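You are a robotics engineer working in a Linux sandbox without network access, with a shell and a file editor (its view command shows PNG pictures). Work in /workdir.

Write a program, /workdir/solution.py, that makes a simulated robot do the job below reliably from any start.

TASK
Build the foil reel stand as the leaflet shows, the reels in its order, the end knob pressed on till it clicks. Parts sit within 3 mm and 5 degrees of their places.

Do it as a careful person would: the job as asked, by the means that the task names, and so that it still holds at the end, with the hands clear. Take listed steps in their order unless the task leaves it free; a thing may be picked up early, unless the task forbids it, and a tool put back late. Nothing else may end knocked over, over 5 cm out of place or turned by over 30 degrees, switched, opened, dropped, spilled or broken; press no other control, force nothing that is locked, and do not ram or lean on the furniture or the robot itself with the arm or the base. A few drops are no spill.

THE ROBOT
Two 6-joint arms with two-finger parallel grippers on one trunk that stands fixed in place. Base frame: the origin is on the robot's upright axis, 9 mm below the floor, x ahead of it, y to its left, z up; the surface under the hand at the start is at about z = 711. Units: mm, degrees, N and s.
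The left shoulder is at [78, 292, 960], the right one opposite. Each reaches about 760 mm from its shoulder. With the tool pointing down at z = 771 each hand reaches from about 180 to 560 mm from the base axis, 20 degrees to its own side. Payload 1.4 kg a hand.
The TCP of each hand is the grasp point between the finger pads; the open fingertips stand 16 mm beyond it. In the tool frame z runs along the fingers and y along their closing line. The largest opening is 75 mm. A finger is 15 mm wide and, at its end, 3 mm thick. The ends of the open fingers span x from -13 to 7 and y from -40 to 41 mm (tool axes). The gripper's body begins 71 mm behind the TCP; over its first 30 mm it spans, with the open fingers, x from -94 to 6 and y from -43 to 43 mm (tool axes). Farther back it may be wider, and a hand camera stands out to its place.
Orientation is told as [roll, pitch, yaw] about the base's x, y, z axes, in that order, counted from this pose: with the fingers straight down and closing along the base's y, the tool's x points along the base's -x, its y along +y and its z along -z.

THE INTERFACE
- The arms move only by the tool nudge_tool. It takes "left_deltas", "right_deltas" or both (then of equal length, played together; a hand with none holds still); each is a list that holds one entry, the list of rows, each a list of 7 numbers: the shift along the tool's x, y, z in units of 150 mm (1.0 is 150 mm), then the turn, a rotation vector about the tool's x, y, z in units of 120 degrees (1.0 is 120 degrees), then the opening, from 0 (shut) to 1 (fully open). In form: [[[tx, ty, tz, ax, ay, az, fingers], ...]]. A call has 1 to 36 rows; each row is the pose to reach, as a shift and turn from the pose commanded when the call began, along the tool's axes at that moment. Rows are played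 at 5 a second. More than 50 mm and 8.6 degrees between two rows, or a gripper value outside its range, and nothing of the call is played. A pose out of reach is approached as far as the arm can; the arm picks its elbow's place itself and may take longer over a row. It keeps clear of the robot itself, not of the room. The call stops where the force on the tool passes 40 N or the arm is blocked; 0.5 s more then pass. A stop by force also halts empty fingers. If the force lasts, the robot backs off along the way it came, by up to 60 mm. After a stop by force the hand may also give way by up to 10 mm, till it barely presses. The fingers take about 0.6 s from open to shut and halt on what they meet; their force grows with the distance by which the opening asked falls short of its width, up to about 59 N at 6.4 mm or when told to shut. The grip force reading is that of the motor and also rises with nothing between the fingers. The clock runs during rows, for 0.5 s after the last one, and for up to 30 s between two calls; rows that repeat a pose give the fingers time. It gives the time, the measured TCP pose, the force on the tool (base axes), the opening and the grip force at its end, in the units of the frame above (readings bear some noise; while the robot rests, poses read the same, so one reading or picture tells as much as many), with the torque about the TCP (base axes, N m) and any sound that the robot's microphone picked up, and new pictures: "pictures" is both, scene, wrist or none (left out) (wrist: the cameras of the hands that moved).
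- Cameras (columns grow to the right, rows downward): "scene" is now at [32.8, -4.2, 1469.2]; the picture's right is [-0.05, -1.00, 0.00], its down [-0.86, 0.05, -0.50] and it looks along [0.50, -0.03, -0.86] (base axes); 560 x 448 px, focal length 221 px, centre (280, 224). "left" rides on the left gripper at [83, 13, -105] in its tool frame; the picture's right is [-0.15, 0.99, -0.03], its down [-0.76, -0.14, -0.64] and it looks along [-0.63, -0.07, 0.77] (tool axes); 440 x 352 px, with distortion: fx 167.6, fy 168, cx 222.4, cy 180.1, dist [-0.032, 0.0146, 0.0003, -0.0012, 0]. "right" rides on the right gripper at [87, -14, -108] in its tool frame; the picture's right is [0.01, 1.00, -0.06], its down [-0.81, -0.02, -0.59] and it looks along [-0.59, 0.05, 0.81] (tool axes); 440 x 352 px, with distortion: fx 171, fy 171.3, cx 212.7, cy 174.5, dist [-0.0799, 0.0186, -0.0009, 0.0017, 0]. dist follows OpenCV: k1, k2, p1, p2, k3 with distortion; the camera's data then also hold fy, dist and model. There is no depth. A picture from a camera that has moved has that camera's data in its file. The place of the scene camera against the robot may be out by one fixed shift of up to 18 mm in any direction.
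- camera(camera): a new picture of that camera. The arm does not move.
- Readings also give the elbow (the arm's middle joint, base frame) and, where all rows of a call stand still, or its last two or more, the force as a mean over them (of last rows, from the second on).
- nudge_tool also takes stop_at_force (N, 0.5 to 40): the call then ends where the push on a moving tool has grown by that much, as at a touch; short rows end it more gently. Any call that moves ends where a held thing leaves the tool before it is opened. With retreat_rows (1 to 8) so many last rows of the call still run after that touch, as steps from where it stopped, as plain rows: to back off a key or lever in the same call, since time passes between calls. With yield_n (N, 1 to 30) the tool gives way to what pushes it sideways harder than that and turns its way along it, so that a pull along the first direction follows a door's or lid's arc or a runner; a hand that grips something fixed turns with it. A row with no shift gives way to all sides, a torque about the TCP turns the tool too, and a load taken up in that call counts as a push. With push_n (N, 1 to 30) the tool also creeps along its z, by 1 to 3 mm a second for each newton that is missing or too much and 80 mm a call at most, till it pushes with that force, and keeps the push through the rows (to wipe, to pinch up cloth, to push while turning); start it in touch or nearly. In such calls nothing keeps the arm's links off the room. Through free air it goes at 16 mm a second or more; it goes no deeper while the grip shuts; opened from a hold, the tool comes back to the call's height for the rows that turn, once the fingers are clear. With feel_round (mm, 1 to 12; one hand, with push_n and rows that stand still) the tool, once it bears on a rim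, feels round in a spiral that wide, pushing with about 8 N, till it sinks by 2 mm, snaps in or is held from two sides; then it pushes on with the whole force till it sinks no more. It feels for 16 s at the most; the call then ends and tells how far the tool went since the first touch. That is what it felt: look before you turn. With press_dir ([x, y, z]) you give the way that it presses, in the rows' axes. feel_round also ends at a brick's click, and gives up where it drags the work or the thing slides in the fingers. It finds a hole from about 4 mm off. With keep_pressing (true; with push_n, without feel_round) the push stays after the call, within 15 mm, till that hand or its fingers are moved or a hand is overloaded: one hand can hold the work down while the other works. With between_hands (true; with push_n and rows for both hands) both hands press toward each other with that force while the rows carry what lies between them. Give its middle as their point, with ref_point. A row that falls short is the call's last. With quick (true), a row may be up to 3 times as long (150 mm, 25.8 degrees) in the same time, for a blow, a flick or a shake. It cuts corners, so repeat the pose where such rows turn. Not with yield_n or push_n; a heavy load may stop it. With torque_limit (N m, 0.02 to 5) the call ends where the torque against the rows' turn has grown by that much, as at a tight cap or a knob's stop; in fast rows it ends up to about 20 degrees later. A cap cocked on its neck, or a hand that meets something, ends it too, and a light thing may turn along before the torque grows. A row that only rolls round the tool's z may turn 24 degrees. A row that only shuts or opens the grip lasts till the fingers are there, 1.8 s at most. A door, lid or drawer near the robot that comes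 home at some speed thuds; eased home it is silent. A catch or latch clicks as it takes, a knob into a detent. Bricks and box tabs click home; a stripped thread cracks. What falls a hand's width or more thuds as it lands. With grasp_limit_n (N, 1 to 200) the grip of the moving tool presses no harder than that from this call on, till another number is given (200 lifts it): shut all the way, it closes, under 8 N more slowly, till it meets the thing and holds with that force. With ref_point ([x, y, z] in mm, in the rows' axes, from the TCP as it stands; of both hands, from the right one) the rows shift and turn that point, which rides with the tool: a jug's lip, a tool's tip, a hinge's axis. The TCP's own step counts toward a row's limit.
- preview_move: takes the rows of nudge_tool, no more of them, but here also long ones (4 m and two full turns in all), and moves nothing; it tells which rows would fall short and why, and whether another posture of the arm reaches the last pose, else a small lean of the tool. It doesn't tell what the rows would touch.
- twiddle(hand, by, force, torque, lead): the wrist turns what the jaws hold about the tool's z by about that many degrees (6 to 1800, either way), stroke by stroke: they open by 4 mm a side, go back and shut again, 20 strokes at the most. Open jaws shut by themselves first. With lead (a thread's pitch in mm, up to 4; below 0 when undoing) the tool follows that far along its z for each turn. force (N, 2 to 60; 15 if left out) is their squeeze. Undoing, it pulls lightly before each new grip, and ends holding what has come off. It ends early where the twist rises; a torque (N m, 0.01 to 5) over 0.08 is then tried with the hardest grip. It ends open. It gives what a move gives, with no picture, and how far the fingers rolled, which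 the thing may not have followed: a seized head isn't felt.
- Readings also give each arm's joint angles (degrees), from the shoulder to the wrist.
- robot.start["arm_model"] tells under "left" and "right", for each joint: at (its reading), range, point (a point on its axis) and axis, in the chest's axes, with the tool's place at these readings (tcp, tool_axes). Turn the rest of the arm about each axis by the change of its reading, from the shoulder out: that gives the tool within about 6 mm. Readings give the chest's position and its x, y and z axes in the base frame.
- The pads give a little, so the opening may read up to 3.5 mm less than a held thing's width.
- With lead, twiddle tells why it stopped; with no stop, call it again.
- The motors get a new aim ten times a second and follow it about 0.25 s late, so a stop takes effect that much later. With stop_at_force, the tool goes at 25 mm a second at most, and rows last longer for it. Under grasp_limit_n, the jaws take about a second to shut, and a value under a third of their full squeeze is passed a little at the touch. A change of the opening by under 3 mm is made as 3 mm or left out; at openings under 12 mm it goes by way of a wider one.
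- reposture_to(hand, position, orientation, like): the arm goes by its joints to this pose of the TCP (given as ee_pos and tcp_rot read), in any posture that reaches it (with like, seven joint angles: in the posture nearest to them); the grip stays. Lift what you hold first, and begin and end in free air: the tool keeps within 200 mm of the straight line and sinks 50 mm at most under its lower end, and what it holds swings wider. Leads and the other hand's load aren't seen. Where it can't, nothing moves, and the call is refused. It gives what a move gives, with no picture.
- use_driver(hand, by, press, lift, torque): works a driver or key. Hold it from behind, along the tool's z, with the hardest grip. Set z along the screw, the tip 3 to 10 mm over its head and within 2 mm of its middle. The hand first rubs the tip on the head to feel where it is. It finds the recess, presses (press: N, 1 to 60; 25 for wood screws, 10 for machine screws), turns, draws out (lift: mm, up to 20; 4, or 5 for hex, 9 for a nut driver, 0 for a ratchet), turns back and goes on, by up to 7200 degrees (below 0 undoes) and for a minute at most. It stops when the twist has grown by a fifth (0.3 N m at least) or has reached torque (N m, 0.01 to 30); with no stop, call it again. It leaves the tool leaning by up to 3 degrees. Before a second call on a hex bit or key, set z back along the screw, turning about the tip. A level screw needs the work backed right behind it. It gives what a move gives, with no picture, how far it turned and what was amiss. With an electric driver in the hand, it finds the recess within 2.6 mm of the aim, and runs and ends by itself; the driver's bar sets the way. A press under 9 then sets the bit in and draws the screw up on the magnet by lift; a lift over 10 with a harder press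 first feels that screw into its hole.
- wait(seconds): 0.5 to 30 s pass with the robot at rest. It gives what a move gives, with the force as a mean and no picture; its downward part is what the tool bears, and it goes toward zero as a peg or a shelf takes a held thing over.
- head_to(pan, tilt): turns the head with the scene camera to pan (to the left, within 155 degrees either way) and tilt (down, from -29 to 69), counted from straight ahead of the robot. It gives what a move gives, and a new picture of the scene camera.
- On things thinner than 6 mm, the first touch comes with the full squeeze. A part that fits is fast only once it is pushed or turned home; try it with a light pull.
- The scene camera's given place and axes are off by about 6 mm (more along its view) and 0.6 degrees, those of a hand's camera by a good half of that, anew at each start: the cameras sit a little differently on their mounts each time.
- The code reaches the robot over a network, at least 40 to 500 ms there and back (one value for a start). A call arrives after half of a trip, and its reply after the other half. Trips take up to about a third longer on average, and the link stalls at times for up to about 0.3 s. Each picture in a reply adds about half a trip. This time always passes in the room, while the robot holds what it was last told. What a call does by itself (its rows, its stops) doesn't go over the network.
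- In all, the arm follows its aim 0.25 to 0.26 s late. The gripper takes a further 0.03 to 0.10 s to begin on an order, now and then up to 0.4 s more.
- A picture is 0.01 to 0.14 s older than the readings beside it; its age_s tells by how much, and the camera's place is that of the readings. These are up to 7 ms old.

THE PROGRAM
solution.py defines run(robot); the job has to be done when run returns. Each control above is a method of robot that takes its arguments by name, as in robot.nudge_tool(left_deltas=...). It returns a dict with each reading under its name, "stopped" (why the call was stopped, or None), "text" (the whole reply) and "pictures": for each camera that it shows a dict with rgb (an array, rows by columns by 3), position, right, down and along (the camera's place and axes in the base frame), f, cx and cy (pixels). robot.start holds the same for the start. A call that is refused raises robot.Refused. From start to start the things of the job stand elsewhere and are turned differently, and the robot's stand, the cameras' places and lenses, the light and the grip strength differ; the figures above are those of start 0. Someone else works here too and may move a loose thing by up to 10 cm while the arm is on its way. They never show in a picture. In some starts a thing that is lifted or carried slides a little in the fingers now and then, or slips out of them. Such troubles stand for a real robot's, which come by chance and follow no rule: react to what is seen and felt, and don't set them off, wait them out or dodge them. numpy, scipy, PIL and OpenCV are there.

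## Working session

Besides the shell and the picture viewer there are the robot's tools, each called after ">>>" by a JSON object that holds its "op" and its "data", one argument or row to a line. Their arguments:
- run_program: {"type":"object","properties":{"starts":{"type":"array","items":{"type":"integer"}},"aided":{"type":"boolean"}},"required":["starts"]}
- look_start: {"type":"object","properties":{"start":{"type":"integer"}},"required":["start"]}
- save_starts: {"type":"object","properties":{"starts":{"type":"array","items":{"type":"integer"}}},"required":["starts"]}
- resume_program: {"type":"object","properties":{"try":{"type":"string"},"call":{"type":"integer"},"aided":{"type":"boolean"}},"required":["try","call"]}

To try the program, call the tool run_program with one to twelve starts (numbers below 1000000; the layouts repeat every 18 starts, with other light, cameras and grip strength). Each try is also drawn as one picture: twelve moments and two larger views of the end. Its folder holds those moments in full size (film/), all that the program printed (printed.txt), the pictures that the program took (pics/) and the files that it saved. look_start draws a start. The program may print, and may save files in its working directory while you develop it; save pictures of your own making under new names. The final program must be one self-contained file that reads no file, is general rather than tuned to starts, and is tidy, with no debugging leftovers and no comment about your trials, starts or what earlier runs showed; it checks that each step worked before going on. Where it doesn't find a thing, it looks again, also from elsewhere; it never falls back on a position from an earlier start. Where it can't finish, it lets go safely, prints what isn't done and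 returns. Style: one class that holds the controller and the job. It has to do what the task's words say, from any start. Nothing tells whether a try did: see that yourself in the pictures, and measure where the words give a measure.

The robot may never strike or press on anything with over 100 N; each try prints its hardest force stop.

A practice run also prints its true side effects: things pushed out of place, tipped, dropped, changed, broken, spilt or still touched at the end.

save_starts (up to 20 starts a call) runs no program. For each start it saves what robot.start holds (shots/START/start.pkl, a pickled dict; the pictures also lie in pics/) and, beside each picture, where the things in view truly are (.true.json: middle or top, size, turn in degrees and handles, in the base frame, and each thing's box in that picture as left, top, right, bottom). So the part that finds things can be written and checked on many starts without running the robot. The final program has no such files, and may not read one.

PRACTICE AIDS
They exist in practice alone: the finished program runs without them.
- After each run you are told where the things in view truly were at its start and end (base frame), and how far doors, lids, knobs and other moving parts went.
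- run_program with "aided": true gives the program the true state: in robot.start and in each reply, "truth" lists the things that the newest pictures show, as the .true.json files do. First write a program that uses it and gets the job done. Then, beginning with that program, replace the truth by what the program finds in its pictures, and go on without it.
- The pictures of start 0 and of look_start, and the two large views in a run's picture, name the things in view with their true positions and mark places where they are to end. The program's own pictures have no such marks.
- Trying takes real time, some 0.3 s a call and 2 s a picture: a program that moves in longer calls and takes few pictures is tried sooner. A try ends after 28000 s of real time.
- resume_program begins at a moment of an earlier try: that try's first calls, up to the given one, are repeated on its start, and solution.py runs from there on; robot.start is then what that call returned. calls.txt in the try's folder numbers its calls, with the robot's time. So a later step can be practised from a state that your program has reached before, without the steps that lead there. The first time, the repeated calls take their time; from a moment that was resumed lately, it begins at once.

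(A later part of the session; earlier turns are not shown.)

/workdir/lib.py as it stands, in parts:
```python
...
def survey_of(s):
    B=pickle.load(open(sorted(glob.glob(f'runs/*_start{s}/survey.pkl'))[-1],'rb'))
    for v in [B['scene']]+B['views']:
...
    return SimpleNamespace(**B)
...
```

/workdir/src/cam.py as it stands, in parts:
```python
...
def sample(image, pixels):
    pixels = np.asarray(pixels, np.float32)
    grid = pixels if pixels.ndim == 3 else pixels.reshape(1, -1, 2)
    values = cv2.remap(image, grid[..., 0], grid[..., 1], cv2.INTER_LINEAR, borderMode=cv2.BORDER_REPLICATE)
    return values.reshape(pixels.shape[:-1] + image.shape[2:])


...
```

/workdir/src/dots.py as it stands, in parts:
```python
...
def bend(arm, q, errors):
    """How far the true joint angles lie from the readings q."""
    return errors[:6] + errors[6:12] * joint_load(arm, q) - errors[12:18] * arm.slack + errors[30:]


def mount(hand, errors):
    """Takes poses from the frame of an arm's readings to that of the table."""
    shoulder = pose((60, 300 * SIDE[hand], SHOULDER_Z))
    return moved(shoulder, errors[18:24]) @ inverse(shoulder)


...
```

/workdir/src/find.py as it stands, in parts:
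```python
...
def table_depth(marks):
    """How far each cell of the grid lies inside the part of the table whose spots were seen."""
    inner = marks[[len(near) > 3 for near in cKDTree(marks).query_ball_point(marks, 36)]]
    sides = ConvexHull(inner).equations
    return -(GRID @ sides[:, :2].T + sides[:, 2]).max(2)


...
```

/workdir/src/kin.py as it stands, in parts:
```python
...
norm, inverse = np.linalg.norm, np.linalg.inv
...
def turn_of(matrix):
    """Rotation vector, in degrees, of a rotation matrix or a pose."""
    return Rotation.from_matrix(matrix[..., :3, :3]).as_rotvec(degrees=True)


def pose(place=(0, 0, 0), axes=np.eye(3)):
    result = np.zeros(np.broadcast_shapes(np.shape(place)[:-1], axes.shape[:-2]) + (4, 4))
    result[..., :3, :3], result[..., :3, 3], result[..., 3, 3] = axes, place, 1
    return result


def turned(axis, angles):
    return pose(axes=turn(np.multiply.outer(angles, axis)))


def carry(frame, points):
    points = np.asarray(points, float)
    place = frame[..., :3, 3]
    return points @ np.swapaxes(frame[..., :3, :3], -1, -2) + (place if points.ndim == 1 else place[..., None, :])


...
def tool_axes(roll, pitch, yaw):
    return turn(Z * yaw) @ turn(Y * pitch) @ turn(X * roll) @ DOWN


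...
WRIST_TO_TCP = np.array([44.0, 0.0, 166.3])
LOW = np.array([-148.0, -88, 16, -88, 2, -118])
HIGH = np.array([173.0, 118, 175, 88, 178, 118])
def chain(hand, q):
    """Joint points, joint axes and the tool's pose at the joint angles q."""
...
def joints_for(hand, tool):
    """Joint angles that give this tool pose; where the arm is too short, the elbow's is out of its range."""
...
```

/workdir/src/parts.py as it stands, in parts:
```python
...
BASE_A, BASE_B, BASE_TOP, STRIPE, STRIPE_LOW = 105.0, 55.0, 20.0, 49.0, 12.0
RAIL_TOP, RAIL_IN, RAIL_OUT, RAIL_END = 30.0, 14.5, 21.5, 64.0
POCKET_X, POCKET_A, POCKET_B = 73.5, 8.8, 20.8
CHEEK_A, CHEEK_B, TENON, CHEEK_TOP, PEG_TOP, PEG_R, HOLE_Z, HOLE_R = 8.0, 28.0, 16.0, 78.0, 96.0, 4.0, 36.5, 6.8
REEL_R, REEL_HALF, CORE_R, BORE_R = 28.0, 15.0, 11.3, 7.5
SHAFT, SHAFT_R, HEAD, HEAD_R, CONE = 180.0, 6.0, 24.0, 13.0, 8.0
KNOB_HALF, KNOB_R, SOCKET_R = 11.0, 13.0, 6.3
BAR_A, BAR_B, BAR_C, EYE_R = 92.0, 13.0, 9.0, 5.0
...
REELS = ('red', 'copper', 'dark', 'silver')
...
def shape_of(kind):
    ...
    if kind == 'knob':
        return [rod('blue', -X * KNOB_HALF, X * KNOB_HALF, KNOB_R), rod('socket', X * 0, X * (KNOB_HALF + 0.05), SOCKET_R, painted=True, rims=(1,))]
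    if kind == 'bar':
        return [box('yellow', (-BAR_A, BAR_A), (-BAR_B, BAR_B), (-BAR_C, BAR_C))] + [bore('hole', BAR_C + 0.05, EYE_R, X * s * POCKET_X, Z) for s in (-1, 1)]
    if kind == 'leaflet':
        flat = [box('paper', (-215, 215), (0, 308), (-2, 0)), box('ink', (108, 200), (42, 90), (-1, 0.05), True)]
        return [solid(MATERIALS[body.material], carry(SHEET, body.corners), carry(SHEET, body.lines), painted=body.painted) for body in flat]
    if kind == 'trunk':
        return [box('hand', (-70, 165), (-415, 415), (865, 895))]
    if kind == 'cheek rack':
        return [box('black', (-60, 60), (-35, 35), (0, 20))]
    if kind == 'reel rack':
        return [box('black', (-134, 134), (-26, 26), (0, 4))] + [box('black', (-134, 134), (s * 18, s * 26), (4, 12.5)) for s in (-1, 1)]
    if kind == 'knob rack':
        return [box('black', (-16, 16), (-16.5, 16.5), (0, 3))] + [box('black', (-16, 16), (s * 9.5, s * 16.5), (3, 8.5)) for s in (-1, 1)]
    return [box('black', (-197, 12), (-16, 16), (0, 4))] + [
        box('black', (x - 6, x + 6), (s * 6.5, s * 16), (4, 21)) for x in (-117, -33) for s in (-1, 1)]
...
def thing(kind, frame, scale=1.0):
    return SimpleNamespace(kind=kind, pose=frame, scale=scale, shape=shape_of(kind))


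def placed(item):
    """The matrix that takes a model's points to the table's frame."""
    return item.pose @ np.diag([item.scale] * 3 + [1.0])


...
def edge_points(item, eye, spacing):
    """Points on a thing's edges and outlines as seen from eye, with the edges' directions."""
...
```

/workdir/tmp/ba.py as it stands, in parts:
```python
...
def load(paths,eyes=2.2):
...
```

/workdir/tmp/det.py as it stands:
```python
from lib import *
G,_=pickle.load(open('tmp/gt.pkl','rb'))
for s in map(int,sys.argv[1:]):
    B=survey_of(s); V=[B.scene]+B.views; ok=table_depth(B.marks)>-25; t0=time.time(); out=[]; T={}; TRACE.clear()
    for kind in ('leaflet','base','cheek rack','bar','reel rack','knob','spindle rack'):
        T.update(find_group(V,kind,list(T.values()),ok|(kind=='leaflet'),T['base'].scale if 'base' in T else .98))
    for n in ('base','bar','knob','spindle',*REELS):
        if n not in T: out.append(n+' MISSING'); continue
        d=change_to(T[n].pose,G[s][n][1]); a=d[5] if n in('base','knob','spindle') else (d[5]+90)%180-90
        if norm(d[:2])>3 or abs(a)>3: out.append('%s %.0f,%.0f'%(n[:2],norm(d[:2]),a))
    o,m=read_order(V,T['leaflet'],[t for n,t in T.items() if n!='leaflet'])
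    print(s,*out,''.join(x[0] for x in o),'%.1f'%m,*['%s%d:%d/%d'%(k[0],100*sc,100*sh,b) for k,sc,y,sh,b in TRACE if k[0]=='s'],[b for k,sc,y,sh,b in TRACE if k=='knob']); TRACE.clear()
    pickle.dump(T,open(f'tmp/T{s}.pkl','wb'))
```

View /workdir/tmp/b.png

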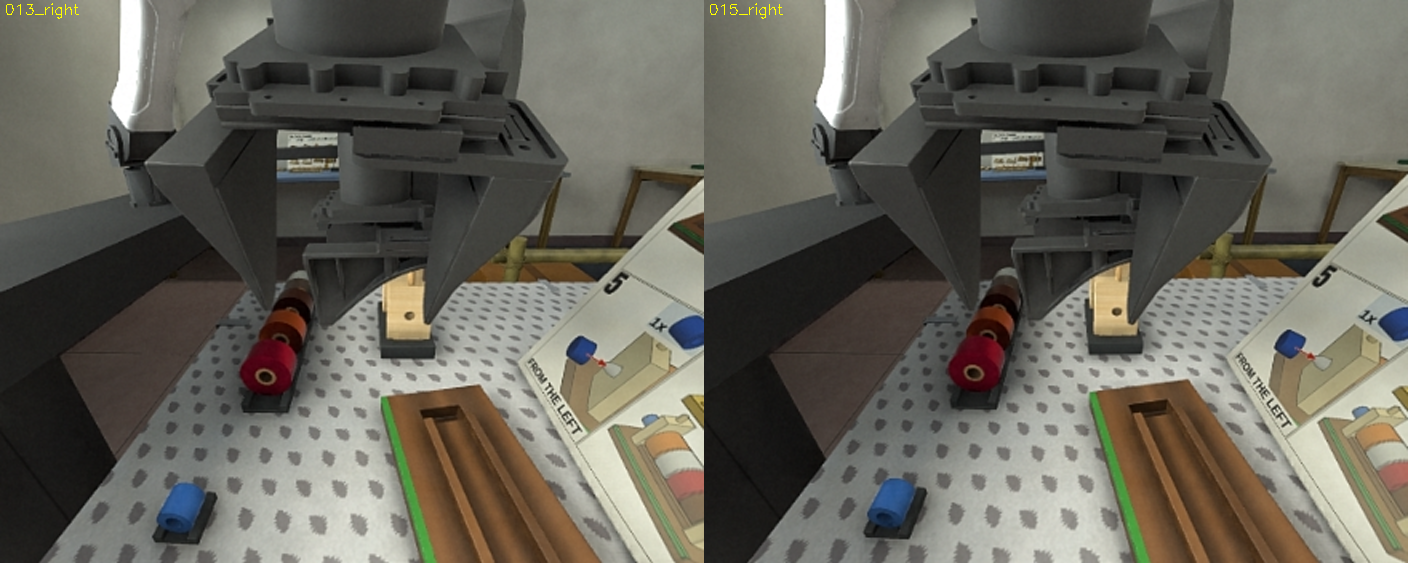

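```bash
cd /workdir && sed -i 's/(865, 895))/(845, 895))/' src/parts.py && sed -i 's/LOW = np.array(\[-148.0, -88, 16,/LOW = np.array([-148.0, -88, 22,/' src/kin.py && cat > src/plan.py <<'EOF'


# Planning. Hands, arms and what they carry count as balls: x, y, z and radius.
# For each kind of part: the width that is gripped, the opening to come and go with, the grip's force, its weight (N),
# and how far it is drawn straight out of its seat.
HANDLING = {'base': (2 * RAIL_OUT, 62, 200, 2.8, 10), 'cheek': (2 * CHEEK_A, 36, 200, 0.5, 28), 'spindle': (2 * HEAD_R, 44, 200, 1.6, 20),
            'knob': (2 * KNOB_R, 44, 200, 0.1, 15), 'bar': (2 * BAR_B, 42, 200, 0.5, 25), **dict.fromkeys(REELS, (2 * REEL_R, 74, 15, 0.6, 25))}
HANDLING = {kind: SimpleNamespace(**dict(zip(('width', 'opening', 'force', 'weight', 'lift'), row))) for kind, row in HANDLING.items()}
AXIS_Z = BASE_TOP + HOLE_Z
TROUGH_Z = RAIL_TOP + np.sqrt(REEL_R ** 2 - RAIL_IN ** 2)
REEL_PITCH = 32.0
HEAD_X = POCKET_X + CHEEK_A


def hand_balls(gap):
    balls = [(-44, 0, z, 33) for z in (-115, -140, -165)] + [(88, 0, -112, 28), (45, 0, -125, 20), (10, 0, -130, 20)]
    balls += list(product((-82, -63, -44, -25, -6), (-31, -10, 10, 31), [-83], [13])) + list(product(range(-84, 8, 15), range(-30, 31, 15), [-71], [8]))
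    for z in (14.5, 9, 3, -4, -12, -21, -31, -42, -58):
        near, far, radius = (np.interp(-z, (-16, 13, 40, 55), column) for column in ((5, 8, 10, 12), (-3, -26, -49, -92), (1.6, 3.2, 7.5, 11.5)))
        along = np.linspace(far + radius, near - radius, int((near - far) / max(4, 1.6 * radius)))
        balls += list(product(along, (-gap / 2 - radius, gap / 2 + radius), [z], [radius]))
    return np.array(balls, float)


def part_balls(item):
    """Small balls that cover a part's outline, in its own frame."""
    points = np.vstack([edge_points(thing(item.kind, pose(), item.scale), eye, 9)[0] for eye in (1000 * Y, 1000 * Z)])
    points = points[np.unique(np.round(points / 4), axis=0, return_index=True)[1]]
    return np.c_[points, np.zeros(len(points))]


def carry_balls(frames, balls):
    centres = carry(frames, balls[:, :3])
    return np.concatenate([centres, np.broadcast_to(balls[:, 3:], centres.shape[:-1] + (1,))], -1)


def arm_balls(arm, q):
    """The balls of an arm, its hand and what that holds, at a stack of joint readings."""
    points, _, tools = chain(arm.hand, q + bend(arm, q, arm.errors))
    shares = np.linspace(0, 1, 6)[:, None]
    links = np.concatenate([points[:, k, None] * (1 - shares) + points[:, k + 1, None] * shares for k in (1, 2, 3)], 1)[:, 2:]
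    foot = mount(arm.hand, arm.errors)
    balls = [np.dstack([carry(foot, links), np.full(links.shape[:2], 42)]), carry_balls(foot @ tools, hand_balls(arm.gap))]
    if arm.held:
        balls.append(carry_balls(foot @ tools @ arm.grip, part_balls(arm.held)))
    return np.concatenate(balls, 1)


def clearance(balls, items, table=True):
    """For each set of balls, its distance to the table and these things, up to 40 mm."""
    flat = balls.reshape(-1, 4)
    least = np.minimum(flat[:, 2] - flat[:, 3], 40) if table else np.full(len(flat), 40.0)
    for item in items:
        local = carry(inverse(placed(item)), flat[:, :3])
        corners = np.vstack([body.corners for body in item.shape])
        near = np.nonzero(np.maximum(corners.min(0) - local, local - corners.max(0)).max(1) * item.scale - flat[:, 3] < least)[0]
        for body in item.shape:
            if not body.painted:
                apart = (local[near] @ body.planes[:, :3].T + body.planes[:, 3]).max(1) * item.scale - flat[near, 3]
                least[near] = np.minimum(least[near], apart)
    return least.reshape(balls.shape[:-1]).min(-1)


def balls_apart(balls, others):
    """For each set of balls, its distance to one other set."""
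    distance, nearest = cKDTree(others[:, :3]).query(balls[..., :3], k=4)
    return (distance - others[nearest, 3] - balls[..., 3:]).min((-1, -2))


def readings_for(arm, tools):
    """The joint readings at which the tool truly has these poses over the table."""
    true = joints_for(arm.hand, inverse(mount(arm.hand, arm.errors)) @ tools)
    return true - bend(arm, true - bend(arm, true, arm.errors), arm.errors)


def strain(arm, tools):
    """A cost that grows as the joints near their limits."""
    q = joints_for(arm.hand, inverse(mount(arm.hand, arm.errors)) @ tools) - arm.errors[:6]
    margin = np.minimum(q - LOW, HIGH - q) - 5
    return np.where(margin.min(-1) > 0, 2 * np.exp(-np.abs(margin) / 10).sum(-1), np.inf)


def crowding(room, least=1.0):
    """A cost that grows as the clearance shrinks."""
    return np.where(room > least, 2 * np.exp(-np.abs(room - least) / 2.5), np.inf)


def raised(frames, height):
    return pose(Z * height) @ frames


def level(frame):
    """A round part's frame, rolled about its own axis until its z points up."""
    return frame @ turned(X, np.degrees(np.arctan2(-frame[2, 1], frame[2, 2])))


def likenesses(kind):
    """The turns that leave a part looking the same, with a cost for each."""
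    rolls = (0, -12, 12, -24, 24) if kind in (*REELS, 'knob', 'spindle') else [0]
    pairs = np.array(list(product(rolls, [0] if kind in ('base', 'knob', 'spindle') else [0, 180])))
    return turned(X, pairs[:, 0]) @ turned(Z, pairs[:, 1]), (pairs[:, 0] / 30) ** 2


def grasps(item):
    """Tool poses, in a part's frame, by which it can be held, with a cost for each."""
    rows = [((0, 0, 5), 0, pitch, abs(pitch + 10) / 100) for pitch in (10, 0, -10, -20, -30, -40)]
    if item.kind == 'base':
        rows = [((x, 0, BASE_TOP + 19.5), yaw, pitch, abs(pitch + 15) / 100 + abs(x) / 15)
                for x in (0, -20, 20, -40, 40) for yaw in (0, 180) for pitch in (0, -15, -30)]
    if item.kind == 'bar':
        rows = [((x, 0, 10.5), 0, pitch, abs(pitch + 15) / 100 + abs(x) / 30) for x in (0, -25, 25, -50, 50) for pitch in (10, 0, -15, -30, -42)]
    if item.kind == 'cheek':
        rows = [((0, 0, 60), 90, pitch, abs(pitch + 10) / 100) for pitch in (15, 0, -10, -20, -30, -42)]
    if item.kind == 'spindle':
        rows = [((17, 0, 4), 180, pitch, abs(pitch + 45) / 50) for pitch in (-35, -45, -52)]
    if item.kind == 'knob':
        rows = [((-8, 0, 7.5), 0, pitch, abs(pitch + 45) / 50) for pitch in (-35, -45, -52)]
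    return (np.array([pose(np.multiply(at, item.scale), tool_axes(0, pitch, yaw)) for at, yaw, pitch, _ in rows]),
            np.array([row[3] for row in rows]))


def seats(order, scale):
    """For each step, the kind of part and its poses in the stand's frame: seated, and on its way in."""
    steps = [('base', 0, 0, 40 * Z)] + [('cheek', s * POCKET_X, BASE_TOP, 40 * Z) for s in (1, -1)]
    steps += [(order[k], (k - 1.5) * REEL_PITCH, TROUGH_Z, 60 * Z) for k in (3, 0, 2, 1)]
    steps += [('spindle', HEAD_X, AXIS_Z, (SHAFT + 15) * X), ('knob', -HEAD_X - KNOB_HALF - 1, AXIS_Z, -35 * X),
              ('bar', 0, BASE_TOP + CHEEK_TOP + BAR_C, 35 * Z)]
    return [(kind, pose(scale * (np.array([x, 0, z]) + np.outer([0, 0.5, 1], way)))) for kind, x, z, way in steps]


def hold_costs(arm, item, frames, obstacles, tools):
    """For each of a part's likenesses and each tool pose in its frame, the cost of holding it at all these frames."""
    turns, costs = likenesses(item.kind)
    tools = frames[:, None, None] @ turns[:, None] @ tools
    costs = costs[:, None] + (strain(arm, tools).max(0) if arm else np.zeros(tools.shape[1:3]))
    within = np.isfinite(costs)
    if within.any():
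        balls = carry_balls(tools[:, within], hand_balls(HANDLING[item.kind].opening))
        costs[within] += crowding(clearance(balls, obstacles).min(0))
        costs[within] += crowding(clearance(balls, [o for o in obstacles if o.kind in ('trunk', 'leaflet')], False).min(0), 12)
    return costs


def pick_costs(arm, item, obstacles):
    """For each likeness and each grasp, the cost of taking a part from where it lies."""
    tools, costs = grasps(item)
    return costs + hold_costs(arm, item, np.array([item.pose, raised(item.pose, 40)]), [o for o in obstacles if o is not item], tools)


def choose_site(arms, things, steps, depth):
    """The base's pose at which all these steps are easiest, or None."""
    base = things['base']
    places = np.array(list(product(range(240, 660, 20), range(-320, 321, 20), [0], range(-135, -44, 15))))
    sites = np.concatenate([base.pose[None], pose(places[:, :3]) @ turned(Z, places[:, 3])])
    outline = carry_balls(sites, part_balls(base))
    room = clearance(outline, [item for item in things.values() if item is not base], False)
    inside = sample(depth, (outline[..., 1::-1] - GRID[0, 0, ::-1]) / CELL).min(1)
    totals = np.r_[0, 1 + crowding(np.minimum(room, inside)[1:] / 3, 4)]
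    sites, totals = sites[np.isfinite(totals)], totals[np.isfinite(totals)]
    built, waiting, choices = [], list(things.values()), []
    for kind, frames in steps:
        item = next(item for item in waiting if item.kind == kind)
        waiting = [other for other in waiting if other is not item]
        tools = frames[::2, None, None] @ likenesses(kind)[0][:, None] @ grasps(item)[0]
        own, options = hold_costs(None, item, frames, built, grasps(item)[0]), []
        for arm in arms:
            picks = pick_costs(arm, item, waiting)
            options += [(own[k, g] + picks[:, g].min() + strain(arm, sites[:, None] @ tools[:, k, g]).max(1), tools[:, k, g],
                         item.pose @ likenesses(kind)[0][picks[:, g].argmin()] @ grasps(item)[0][g])
                        for k, g in np.argwhere(np.isfinite(own + picks.min(0)))]
        costs = np.array([option[0] for option in options] or [np.full(len(sites), np.inf)])
        totals = totals + np.where((np.arange(len(sites)) == 0) & (kind == 'base'), 0, costs.min(0))
        TRACE.append((kind, costs.min(0)))
        choices.append((kind, options, costs, list(built), waiting))
        built.append(thing(kind, frames[0], base.scale))
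    for index in np.argsort(totals)[:np.isfinite(totals).sum()]:
        for kind, options, costs, built, waiting in choices[int(index == 0):]:
            _, tools, pick = options[costs[:, index].argmin()]
            balls = hand_balls(HANDLING[kind].opening)
            if min(clearance(carry_balls(sites[index] @ tools, balls), waiting, False).min(),
                   clearance(carry_balls(inverse(sites[index]) @ pick, balls), built, False)) < 14:
                break
        else:
            TRACE.append((index, totals[index], totals.min()))
            return sites[index]
    return None

TRACE=[]
EOF
cat > tmp/site.py <<'EOF'
from lib import *
ims=[]
for s in map(int,sys.argv[2:]):
    B=survey_of(s); T=pickle.load(open(f'tmp/T{s}.pkl','rb')); T['trunk']=thing('trunk',pose(B.arms['left'].errors[18:21])); t0=time.time(); TRACE.clear()
    site=choose_site(B.arms.values(),T,seats(['red','silver','copper','dark'],T['base'].scale),table_depth(B.marks))
    if site is None: print(s,'NONE',[(k,round(c.min(),1)) for k,c in TRACE]); continue
    i=TRACE[-1][0]; print(s,site[:2,3].round(),round(turn_of(site)[2]),'%d %.1f %.1f'%TRACE[-1],*['%s %.1f'%(k[:3],c[i]) for k,c in TRACE[:-1]],'%ds'%(time.time()-t0))
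EOF
mv tmp/site.py tmp/sit.py; ./py tmp/det.py 0 1 2 3 4 5 6 7 8 > tmp/o1 & ./py tmp/det.py 9 10 11 12 13 14 15 16 17 >tmp/o2; wait; cat tmp/o1 tmp/o2 | tr '\n' ' '; ./py tmp/sit.py x $(seq 0 17)
```

```text
0 csrd 0.4 [] 1 csrd 0.4 [] 2 rscd 0.4 [] 3 rscd 0.6 [] 4 csrd 1.1 [] 5 csrd 0.7 [] 6 si 4,-0 rscd 0.6 [] 7 csrd 0.6 [] 8 csrd 0.5 [] 9 csrd 1.0 [] 10 csrd 0.4 [] 11 rscd 0.2 [] 12 rscd 0.3 [] 13 rscd 0.6 [] 14 rscd 0.6 [] 15 csrd 0.8 [] 16 csrd 1.1 [] 17 csrd 0.8 [] 0 [480. -40.] -120 63 12.9 12.9 bas 0.2 che 0.3 che 0.3 dar 1.1 red 0.9 cop 0.5 sil 0.7 spi 3.9 kno 2.8 bar 0.8 1s
1 NONE [('base', np.float64(0.1)), ('cheek', np.float64(0.4)), ('cheek', np.float64(0.2)), ('dark', np.float64(0.2)), ('red', np.float64(0.1)), ('copper', np.float64(0.1)), ('silver', np.float64(0.3)), ('spindle', np.float64(inf)), ('knob', np.float64(1.3)), ('bar', np.float64(1.4))]
2 NONE [('base', np.float64(0.2)), ('cheek', np.float64(0.2)), ('cheek', np.float64(0.1)), ('dark', np.float64(0.7)), ('red', np.float64(0.5)), ('copper', np.float64(0.4)), ('silver', np.float64(0.4)), ('spindle', np.float64(inf)), ('knob', np.float64(1.2)), ('bar', np.float64(0.9))]
3 [460. 140.] -90 19 10.1 10.1 bas 1.7 che 0.1 che 0.1 dar 0.4 red 0.4 cop 0.3 sil 0.4 spi 2.7 kno 1.7 bar 1.0 2s
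4 NONE [('base', np.float64(0.2)), ('cheek', np.float64(0.4)), ('cheek', np.float64(0.2)), ('dark', np.float64(0.5)), ('red', np.float64(0.2)), ('copper', np.float64(0.2)), ('silver', np.float64(0.5)), ('spindle', np.float64(inf)), ('knob', np.float64(1.1)), ('bar', np.float64(inf))]
5 NONE [('base', np.float64(0.4)), ('cheek', np.float64(0.4)), ('cheek', np.float64(0.4)), ('dark', np.float64(1.5)), ('red', np.float64(0.5)), ('copper', np.float64(0.4)), ('silver', np.float64(1.3)), ('spindle', np.float64(inf)), ('knob', np.float64(1.3)), ('bar', np.float64(1.3))]
6 [ 500. -100.] -120 84 15.0 14.8 bas 0.2 che 0.4 che 0.4 dar 2.2 red 1.4 cop 0.5 sil 1.3 spi 3.8 kno 2.3 bar 0.9 2s
7 [480. 120.] -105 53 11.7 11.7 bas 1.5 che 0.1 che 0.1 dar 0.4 red 0.4 cop 0.3 sil 0.5 spi 3.4 kno 2.8 bar 1.0 1s
8 NONE [('base', np.float64(0.5)), ('cheek', np.float64(0.6)), ('cheek', np.float64(0.4)), ('dark', np.float64(0.9)), ('red', np.float64(0.3)), ('copper', np.float64(0.3)), ('silver', np.float64(0.7)), ('spindle', np.float64(inf)), ('knob', np.float64(1.2)), ('bar', np.float64(1.0))]
9 NONE [('base', np.float64(1.7)), ('cheek', np.float64(0.1)), ('cheek', np.float64(0.1)), ('dark', np.float64(0.6)), ('red', np.float64(0.6)), ('copper', np.float64(0.3)), ('silver', np.float64(0.4)), ('spindle', np.float64(inf)), ('knob', np.float64(1.1)), ('bar', np.float64(1.1))]
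10 NONE [('base', np.float64(inf)), ('cheek', np.float64(0.2)), ('cheek', np.float64(0.2)), ('dark', np.float64(0.7)), ('red', np.float64(0.6)), ('copper', np.float64(0.4)), ('silver', np.float64(0.5)), ('spindle', np.float64(4.2)), ('knob', np.float64(1.4)), ('bar', np.float64(2.0))]
11 [480. 140.] -75 38 10.2 8.2 bas 0.5 che 0.2 che 0.1 dar 0.6 red 0.4 cop 0.4 sil 0.5 spi 4.0 kno 1.4 bar 0.8 2s
12 NONE [('base', np.float64(0.0)), ('cheek', np.float64(0.5)), ('cheek', np.float64(0.3)), ('dark', np.float64(0.3)), ('red', np.float64(0.2)), ('copper', np.float64(0.2)), ('silver', np.float64(0.3)), ('spindle', np.float64(inf)), ('knob', np.float64(1.2)), ('bar', np.float64(0.8))]
13 NONE [('base', np.float64(0.2)), ('cheek', np.float64(0.4)), ('cheek', np.float64(0.3)), ('dark', np.float64(1.2)), ('red', np.float64(0.5)), ('copper', np.float64(0.5)), ('silver', np.float64(0.6)), ('spindle', np.float64(inf)), ('knob', np.float64(1.2)), ('bar', np.float64(1.0))]
14 NONE [('base', np.float64(0.0)), ('cheek', np.float64(0.2)), ('cheek', np.float64(0.2)), ('dark', np.float64(0.8)), ('red', np.float64(0.2)), ('copper', np.float64(0.2)), ('silver', np.float64(0.4)), ('spindle', np.float64(inf)), ('knob', np.float64(1.1)), ('bar', np.float64(1.1))]
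15 NONE [('base', np.float64(0.1)), ('cheek', np.float64(0.3)), ('cheek', np.float64(0.2)), ('dark', np.float64(0.9)), ('red', np.float64(0.3)), ('copper', np.float64(0.4)), ('silver', np.float64(0.5)), ('spindle', np.float64(5.4)), ('knob', np.float64(1.3)), ('bar', np.float64(1.5))]
16 NONE [('base', np.float64(0.0)), ('cheek', np.float64(0.4)), ('cheek', np.float64(0.3)), ('dark', np.float64(0.8)), ('red', np.float64(0.2)), ('copper', np.float64(0.2)), ('silver', np.float64(0.9)), ('spindle', np.float64(inf)), ('knob', np.float64(1.1)), ('bar', np.float64(0.9))]
17 NONE [('base', np.float64(0.1)), ('cheek', np.float64(0.1)), ('cheek', np.float64(0.1)), ('dark', np.float64(0.4)), ('red', np.float64(0.1)), ('copper', np.float64(0.2)), ('silver', np.float64(0.3)), ('spindle', np.float64(inf)), ('knob', np.float64(1.3)), ('bar', np.float64(1.3))]
```

```bash
cd /workdir && ls && wc -l src/*.py && cat lib.py build.py py && cat src/kin.py src/cam.py
```

```text
build.py
lib.py
mont.py
pics
py
runs
shots
solution.py
src
start0
tmp
   73 src/cam.py
  178 src/dots.py
  157 src/find.py
  118 src/fit.py
   90 src/job.py
  120 src/kin.py
  158 src/parts.py
  188 src/plan.py
 1082 total
import pickle,json,glob,os,sys,time
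for f in os.environ.get('PARTS','kin cam dots parts fit find leaf plan job').split():
    p=f'/workdir/src/{f}.py'
    if os.path.exists(p): exec(compile(open(p).read(),p,'exec'))
np.set_printoptions(precision=2,suppress=True,linewidth=170)
def save(n,im): cv2.imwrite('/workdir/tmp/'+n+'.png',np.clip(im,0,255).astype(np.uint8)[...,::-1] if im.ndim==3 else np.clip(im,0,255).astype(np.uint8))
def ortho(v,F,a,b,ra,rb,off=(0,0,0),sc=4,grid=10):
    A,B=np.meshgrid(np.arange(ra[0],ra[1],1/sc),np.arange(rb[0],rb[1],1/sc))
    P=carry(F,A[...,None]*a+B[...,None]*b+np.array(off)); im=np.ascontiguousarray(np.clip(sample(v.rgb.astype(np.float32),project(v,P))*1.4,0,255).astype(np.uint8))
    for x in range(int(np.ceil(ra[0]/grid))*grid,ra[1],grid):
        for y in range(int(np.ceil(rb[0]/grid))*grid,rb[1],grid): cv2.circle(im,(int((x-ra[0])*sc),int((y-rb[0])*sc)),2 if x%50==0 and y%50==0 else 1,(255,0,0) if x==0 or y==0 else (0,255,255),-1)
    return im
def tile(ims,cols):
    H=max(i.shape[0] for i in ims);W=max(i.shape[1] for i in ims)
    ims=[cv2.copyMakeBorder(i,0,H-i.shape[0],0,W-i.shape[1],0) for i in ims]
    while len(ims)%cols: ims.append(np.zeros_like(ims[0]))
    return np.vstack([np.hstack(ims[i:i+cols]) for i in range(0,len(ims),cols)])
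def draw(v,items,sc=3,crop=None,rot=True,allv=False):
    im=cv2.resize(np.clip(v.rgb,0,255).astype(np.uint8),None,fx=sc,fy=sc,interpolation=cv2.INTER_CUBIC); eye=v.pose[:3,3]; PP=[]
    for it in items:
        if not any(b.lines or b.rings for b in it.shape): continue
        P,_=edge_points(it,eye,max(1,1.5*np.linalg.norm(it.pose[:3,3]-eye)/v.focal[0])); d,_,_=cast(items+getattr(v,'hands',[]),eye,unit(P-eye))
        p=project(v,P[allv|(d>np.linalg.norm(P-eye,axis=1)-2)]); p=p[in_picture(v,p)]; PP.append(p)
        for x,y in ((p+.5)*sc).astype(int): im[y,x]=(0,255,255)
    if crop and len(PP[0]):
        c=((PP[0].min(0)+PP[0].max(0))/2*sc).astype(int); c=np.clip(c,crop//2,np.array(im.shape[1::-1])-crop//2); im=im[c[1]-crop//2:c[1]+crop//2,c[0]-crop//2:c[0]+crop//2]
    return np.ascontiguousarray(im[::-1,::-1]) if rot and v.size[0]==440 else im
def survey_of(s):
    B=pickle.load(open(sorted(glob.glob(f'runs/*_start{s}/survey.pkl'))[-1],'rb'))
    for v in [B['scene']]+B['views']:
        v.rgb=v.rgb.astype(np.float32); v.hands=[]; balance(v); v.state=getattr(v,'state',None)
        if v.state: v.hands=[SimpleNamespace(kind='hand',pose=v.pose@inverse(moved(v.state.eye,B['arms'][v.state.hand].errors[24:30])),scale=1,shape=hand_shape(75))]
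    return SimpleNamespace(**B)
def truth_of(s):
    T={}
    for f in glob.glob(f'/workdir/shots/{s}/pics/*.true.json'):
        d=json.load(open(f))
        for t in (d if isinstance(d,list) else d['things']): T[t['name']]=t
    return T
import sys,os
s=''.join(open(f'/workdir/src/{f}.py').read() for f in 'kin cam dots parts fit find leaf plan job'.split() if os.path.exists(f'/workdir/src/{f}.py'))
for f in sys.argv[1:]: s+='\n\n'+(open(f).read() if f.endswith('.py') else f)
open('/workdir/solution.py','w').write(s); compile(s,'solution.py','exec'); print(s.count('\n'),'lines')
#!/bin/bash
cd /workdir; OPENBLAS_NUM_THREADS=1 PYTHONPATH=/workdir:$PYTHONPATH exec python3 "$@"
from itertools import permutations, product
from types import SimpleNamespace

import cv2
import numpy as np
from scipy.spatial import ConvexHull, cKDTree
from scipy.spatial.transform import Rotation

SIDE = {'left': 1.0, 'right': -1.0}
X, Y, Z = np.eye(3)
DOWN = np.diag([-1.0, 1.0, -1.0])
norm, inverse = np.linalg.norm, np.linalg.inv


# Geometry. Poses are 4 x 4 matrices; most of these functions also take stacks of their arguments.
def unit(v):
    return v / np.maximum(norm(v, axis=-1, keepdims=True), 1e-12)


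def skew(v):
    result = np.zeros(v.shape + (3,))
    result[..., 2, 1], result[..., 0, 2], result[..., 1, 0] = v[..., 0], v[..., 1], v[..., 2]
    return result - np.swapaxes(result, -1, -2)


def turn(vector):
    """Rotation matrix of a rotation vector in degrees."""
    vector = np.radians(np.asarray(vector, float))
    angle, cross = norm(vector, axis=-1)[..., None, None], skew(unit(vector))
    return np.eye(3) + np.sin(angle) * cross + (1 - np.cos(angle)) * cross @ cross


def turn_of(matrix):
    """Rotation vector, in degrees, of a rotation matrix or a pose."""
    return Rotation.from_matrix(matrix[..., :3, :3]).as_rotvec(degrees=True)


def pose(place=(0, 0, 0), axes=np.eye(3)):
    result = np.zeros(np.broadcast_shapes(np.shape(place)[:-1], axes.shape[:-2]) + (4, 4))
    result[..., :3, :3], result[..., :3, 3], result[..., 3, 3] = axes, place, 1
    return result


def turned(axis, angles):
    return pose(axes=turn(np.multiply.outer(angles, axis)))


def carry(frame, points):
    points = np.asarray(points, float)
    place = frame[..., :3, 3]
    return points @ np.swapaxes(frame[..., :3, :3], -1, -2) + (place if points.ndim == 1 else place[..., None, :])


def moved(frame, change):
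    """A frame after a shift (mm) and a turn about its own origin (degrees), both in world axes."""
    return pose(frame[..., :3, 3] + change[..., :3], turn(change[..., 3:]) @ frame[..., :3, :3])


def change_to(frame, goal):
    return np.concatenate([goal[..., :3, 3] - frame[..., :3, 3], turn_of(goal @ inverse(frame))], -1)


def lever(arm):
    """Carries a shift and turn over to a point that lies this far off."""
    result = np.eye(6)
    result[:3, 3:] = -np.radians(skew(np.asarray(arm, float)))
    return result


def tool_axes(roll, pitch, yaw):
    return turn(Z * yaw) @ turn(Y * pitch) @ turn(X * roll) @ DOWN


# The arm: six joints, the fixed third reading left out.
SHOULDER_Z = 960.0
WRIST_TO_TCP = np.array([44.0, 0.0, 166.3])
LOW = np.array([-148.0, -88, 22, -88, 2, -118])
HIGH = np.array([173.0, 118, 175, 88, 178, 118])


def chain(hand, q):
    """Joint points, joint axes and the tool's pose at the joint angles q."""
    side = SIDE[hand]
    axes = np.array([-side * Z, Y, Y, Y, side * X, side * Z])
    links = ([20.0, 0, 0], [0, 0, 264.0], [245.0, 0, 60], [0, 0, -74.0], [0.0, 0, 0], DOWN @ WRIST_TO_TCP)
    turns = turn((q - np.array([0, 0, 90, 90, 90, 0]))[..., None] * axes)
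    place, rot = np.zeros(q.shape[:-1] + (3,)) + [60, 300 * side, SHOULDER_Z], np.eye(3)
    points, directions = [], []
    for k, link in enumerate(links):
        rot = rot @ turns[..., k, :, :]
        points.append(place)
        directions.append(rot @ axes[k])
        place = place + rot @ link
    return np.stack(points, -2), np.stack(directions, -2), pose(place, rot @ DOWN)


def forward(hand, q):
    return chain(hand, q)[2]


def jacobian(hand, q):
    """Shift of the TCP (mm) and turn of the tool (degrees) for each degree of each joint."""
    points, axes, tool = chain(hand, q)
    return np.vstack([np.radians(np.cross(axes, tool[:3, 3] - points)).T, axes.T])


def joints_for(hand, tool):
    """Joint angles that give this tool pose; where the arm is too short, the elbow's is out of its range."""
    side = SIDE[hand]
    x, y, z = np.moveaxis(carry(tool, -WRIST_TO_TCP) - [60.0, 300 * side, SHOULDER_Z], -1, 0)
    azimuth, m = np.arctan2(y, x), tool[..., :3, :3] * np.diag(DOWN)
    cos, sin = np.cos(azimuth)[..., None], np.sin(azimuth)[..., None]
    ahead, aside = cos * m[..., 0, :] + sin * m[..., 1, :], cos * m[..., 1, :] - sin * m[..., 0, :]
    pitch, lean = np.arctan2(ahead[..., 2], m[..., 2, 2]), -np.arcsin(np.clip(aside[..., 2], -1, 1))
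    out, up = np.hypot(x, y) - 20 + 74 * np.sin(pitch), z + 74 * np.cos(pitch)
    span, upper, fore = np.hypot(out, up), 264.0, np.hypot(245, 60)
    shoulder = np.arctan2(out, up) - np.arccos(np.clip((span ** 2 + upper ** 2 - fore ** 2) / (2 * span * upper), -1, 1))
    elbow = np.arccos(np.clip((span ** 2 - upper ** 2 - fore ** 2) / (2 * upper * fore), -1, 1)) + np.arctan2(60, 245)
    return np.degrees(np.stack([-side * azimuth, shoulder, elbow, pitch + np.pi - shoulder - elbow, np.pi / 2 + side * lean,
                                side * np.arctan2(aside[..., 0], aside[..., 1])], -1))

# Cameras. A camera's frame has x to the picture's right, y down and z along its view.
def view_of(picture):
    """A picture with its lens and the pose that the robot gives for its camera."""
    u, _, vt = np.linalg.svd(np.array([picture['right'], picture['down'], picture['along']], float).T)
    dist = picture.get('dist')
    view = SimpleNamespace(
        rgb=np.asarray(picture['rgb'], np.float32), given=pose(picture['position'], u @ vt),
        focal=np.array([picture['f'], picture.get('fy', picture['f'])]), centre=np.array([picture['cx'], picture['cy']]) - 0.5,
        dist=np.zeros(5) if dist is None else np.asarray(dist, float), state=None, hands=[])
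    view.pose = view.given.copy()
    view.size = np.array(view.rgb.shape[1::-1])
    corners = rays(view, np.array([[0, 0], [1, 0], [0, 1], [1, 1]]) * view.size)
    view.widest = 1.05 * (corners[:, :2] ** 2).sum(1).max()
    return view


def rays(view, pixels):
    """Directions, in the camera's frame and with z = 1, of these pixels."""
    matrix = np.array([[view.focal[0], 0, view.centre[0]], [0, view.focal[1], view.centre[1]], [0, 0, 1]])
    flat = cv2.undistortPointsIter(np.asarray(pixels, float).reshape(-1, 1, 2), matrix, view.dist, None, None, (1, 20, 0))
    return np.c_[flat.reshape(-1, 2), np.ones(len(flat))]


def pixels_of(view, local):
    """Pixels of points given in the camera's frame; far outside the picture for those out of view."""
    depth = np.maximum(local[..., 2], 1e-3)
    x, y = local[..., 0] / depth, local[..., 1] / depth
    k1, k2, p1, p2, k3 = view.dist
    out = x * x + y * y > view.widest
    x, y = np.where(out, 0, x), np.where(out, 0, y)
    r = x * x + y * y
    gain = 1 + r * (k1 + r * (k2 + r * k3))
    bent = np.stack([x * gain + 2 * p1 * x * y + p2 * (r + 2 * x * x), y * gain + p1 * (r + 2 * y * y) + 2 * p2 * x * y], -1)
    return np.where(out[..., None], -1000.0, bent * view.focal + view.centre)


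def project(view, points):
    return pixels_of(view, carry(inverse(view.pose), points))


def pixel_grid(view, step):
    return np.stack(np.meshgrid(np.arange(0, view.size[0], step), np.arange(0, view.size[1], step)), -1) + (step - 1) / 2


def in_picture(view, pixels, margin=0.0):
    return ((pixels >= margin) & (pixels <= view.size - 1 - margin)).all(-1)


def on_level(camera, directions, height=0.0):
    """Where rays given in a camera's frame meet the level plane at this height."""
    d = directions @ camera[:3, :3].T
    return camera[:3, 3] + d * ((height - camera[2, 3]) / np.minimum(d[..., 2:], -1e-3))


def sample(image, pixels):
    pixels = np.asarray(pixels, np.float32)
    grid = pixels if pixels.ndim == 3 else pixels.reshape(1, -1, 2)
    values = cv2.remap(image, grid[..., 0], grid[..., 1], cv2.INTER_LINEAR, borderMode=cv2.BORDER_REPLICATE)
    return values.reshape(pixels.shape[:-1] + image.shape[2:])


def from_above(view, low, high, step, height=0.0):
    """The picture laid out on a level plane: colours, where they are seen, and the points."""
    x, y = np.meshgrid(np.arange(low[0], high[0], step), np.arange(low[1], high[1], step), indexing='ij')
    points = np.stack([x, y, np.full(x.shape, height)], -1)
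    pixels = project(view, points)
    return sample(view.rgb, pixels), in_picture(view, pixels, 1), points


def blur(image, sigma):
    return cv2.GaussianBlur(image, (0, 0), sigma)
```

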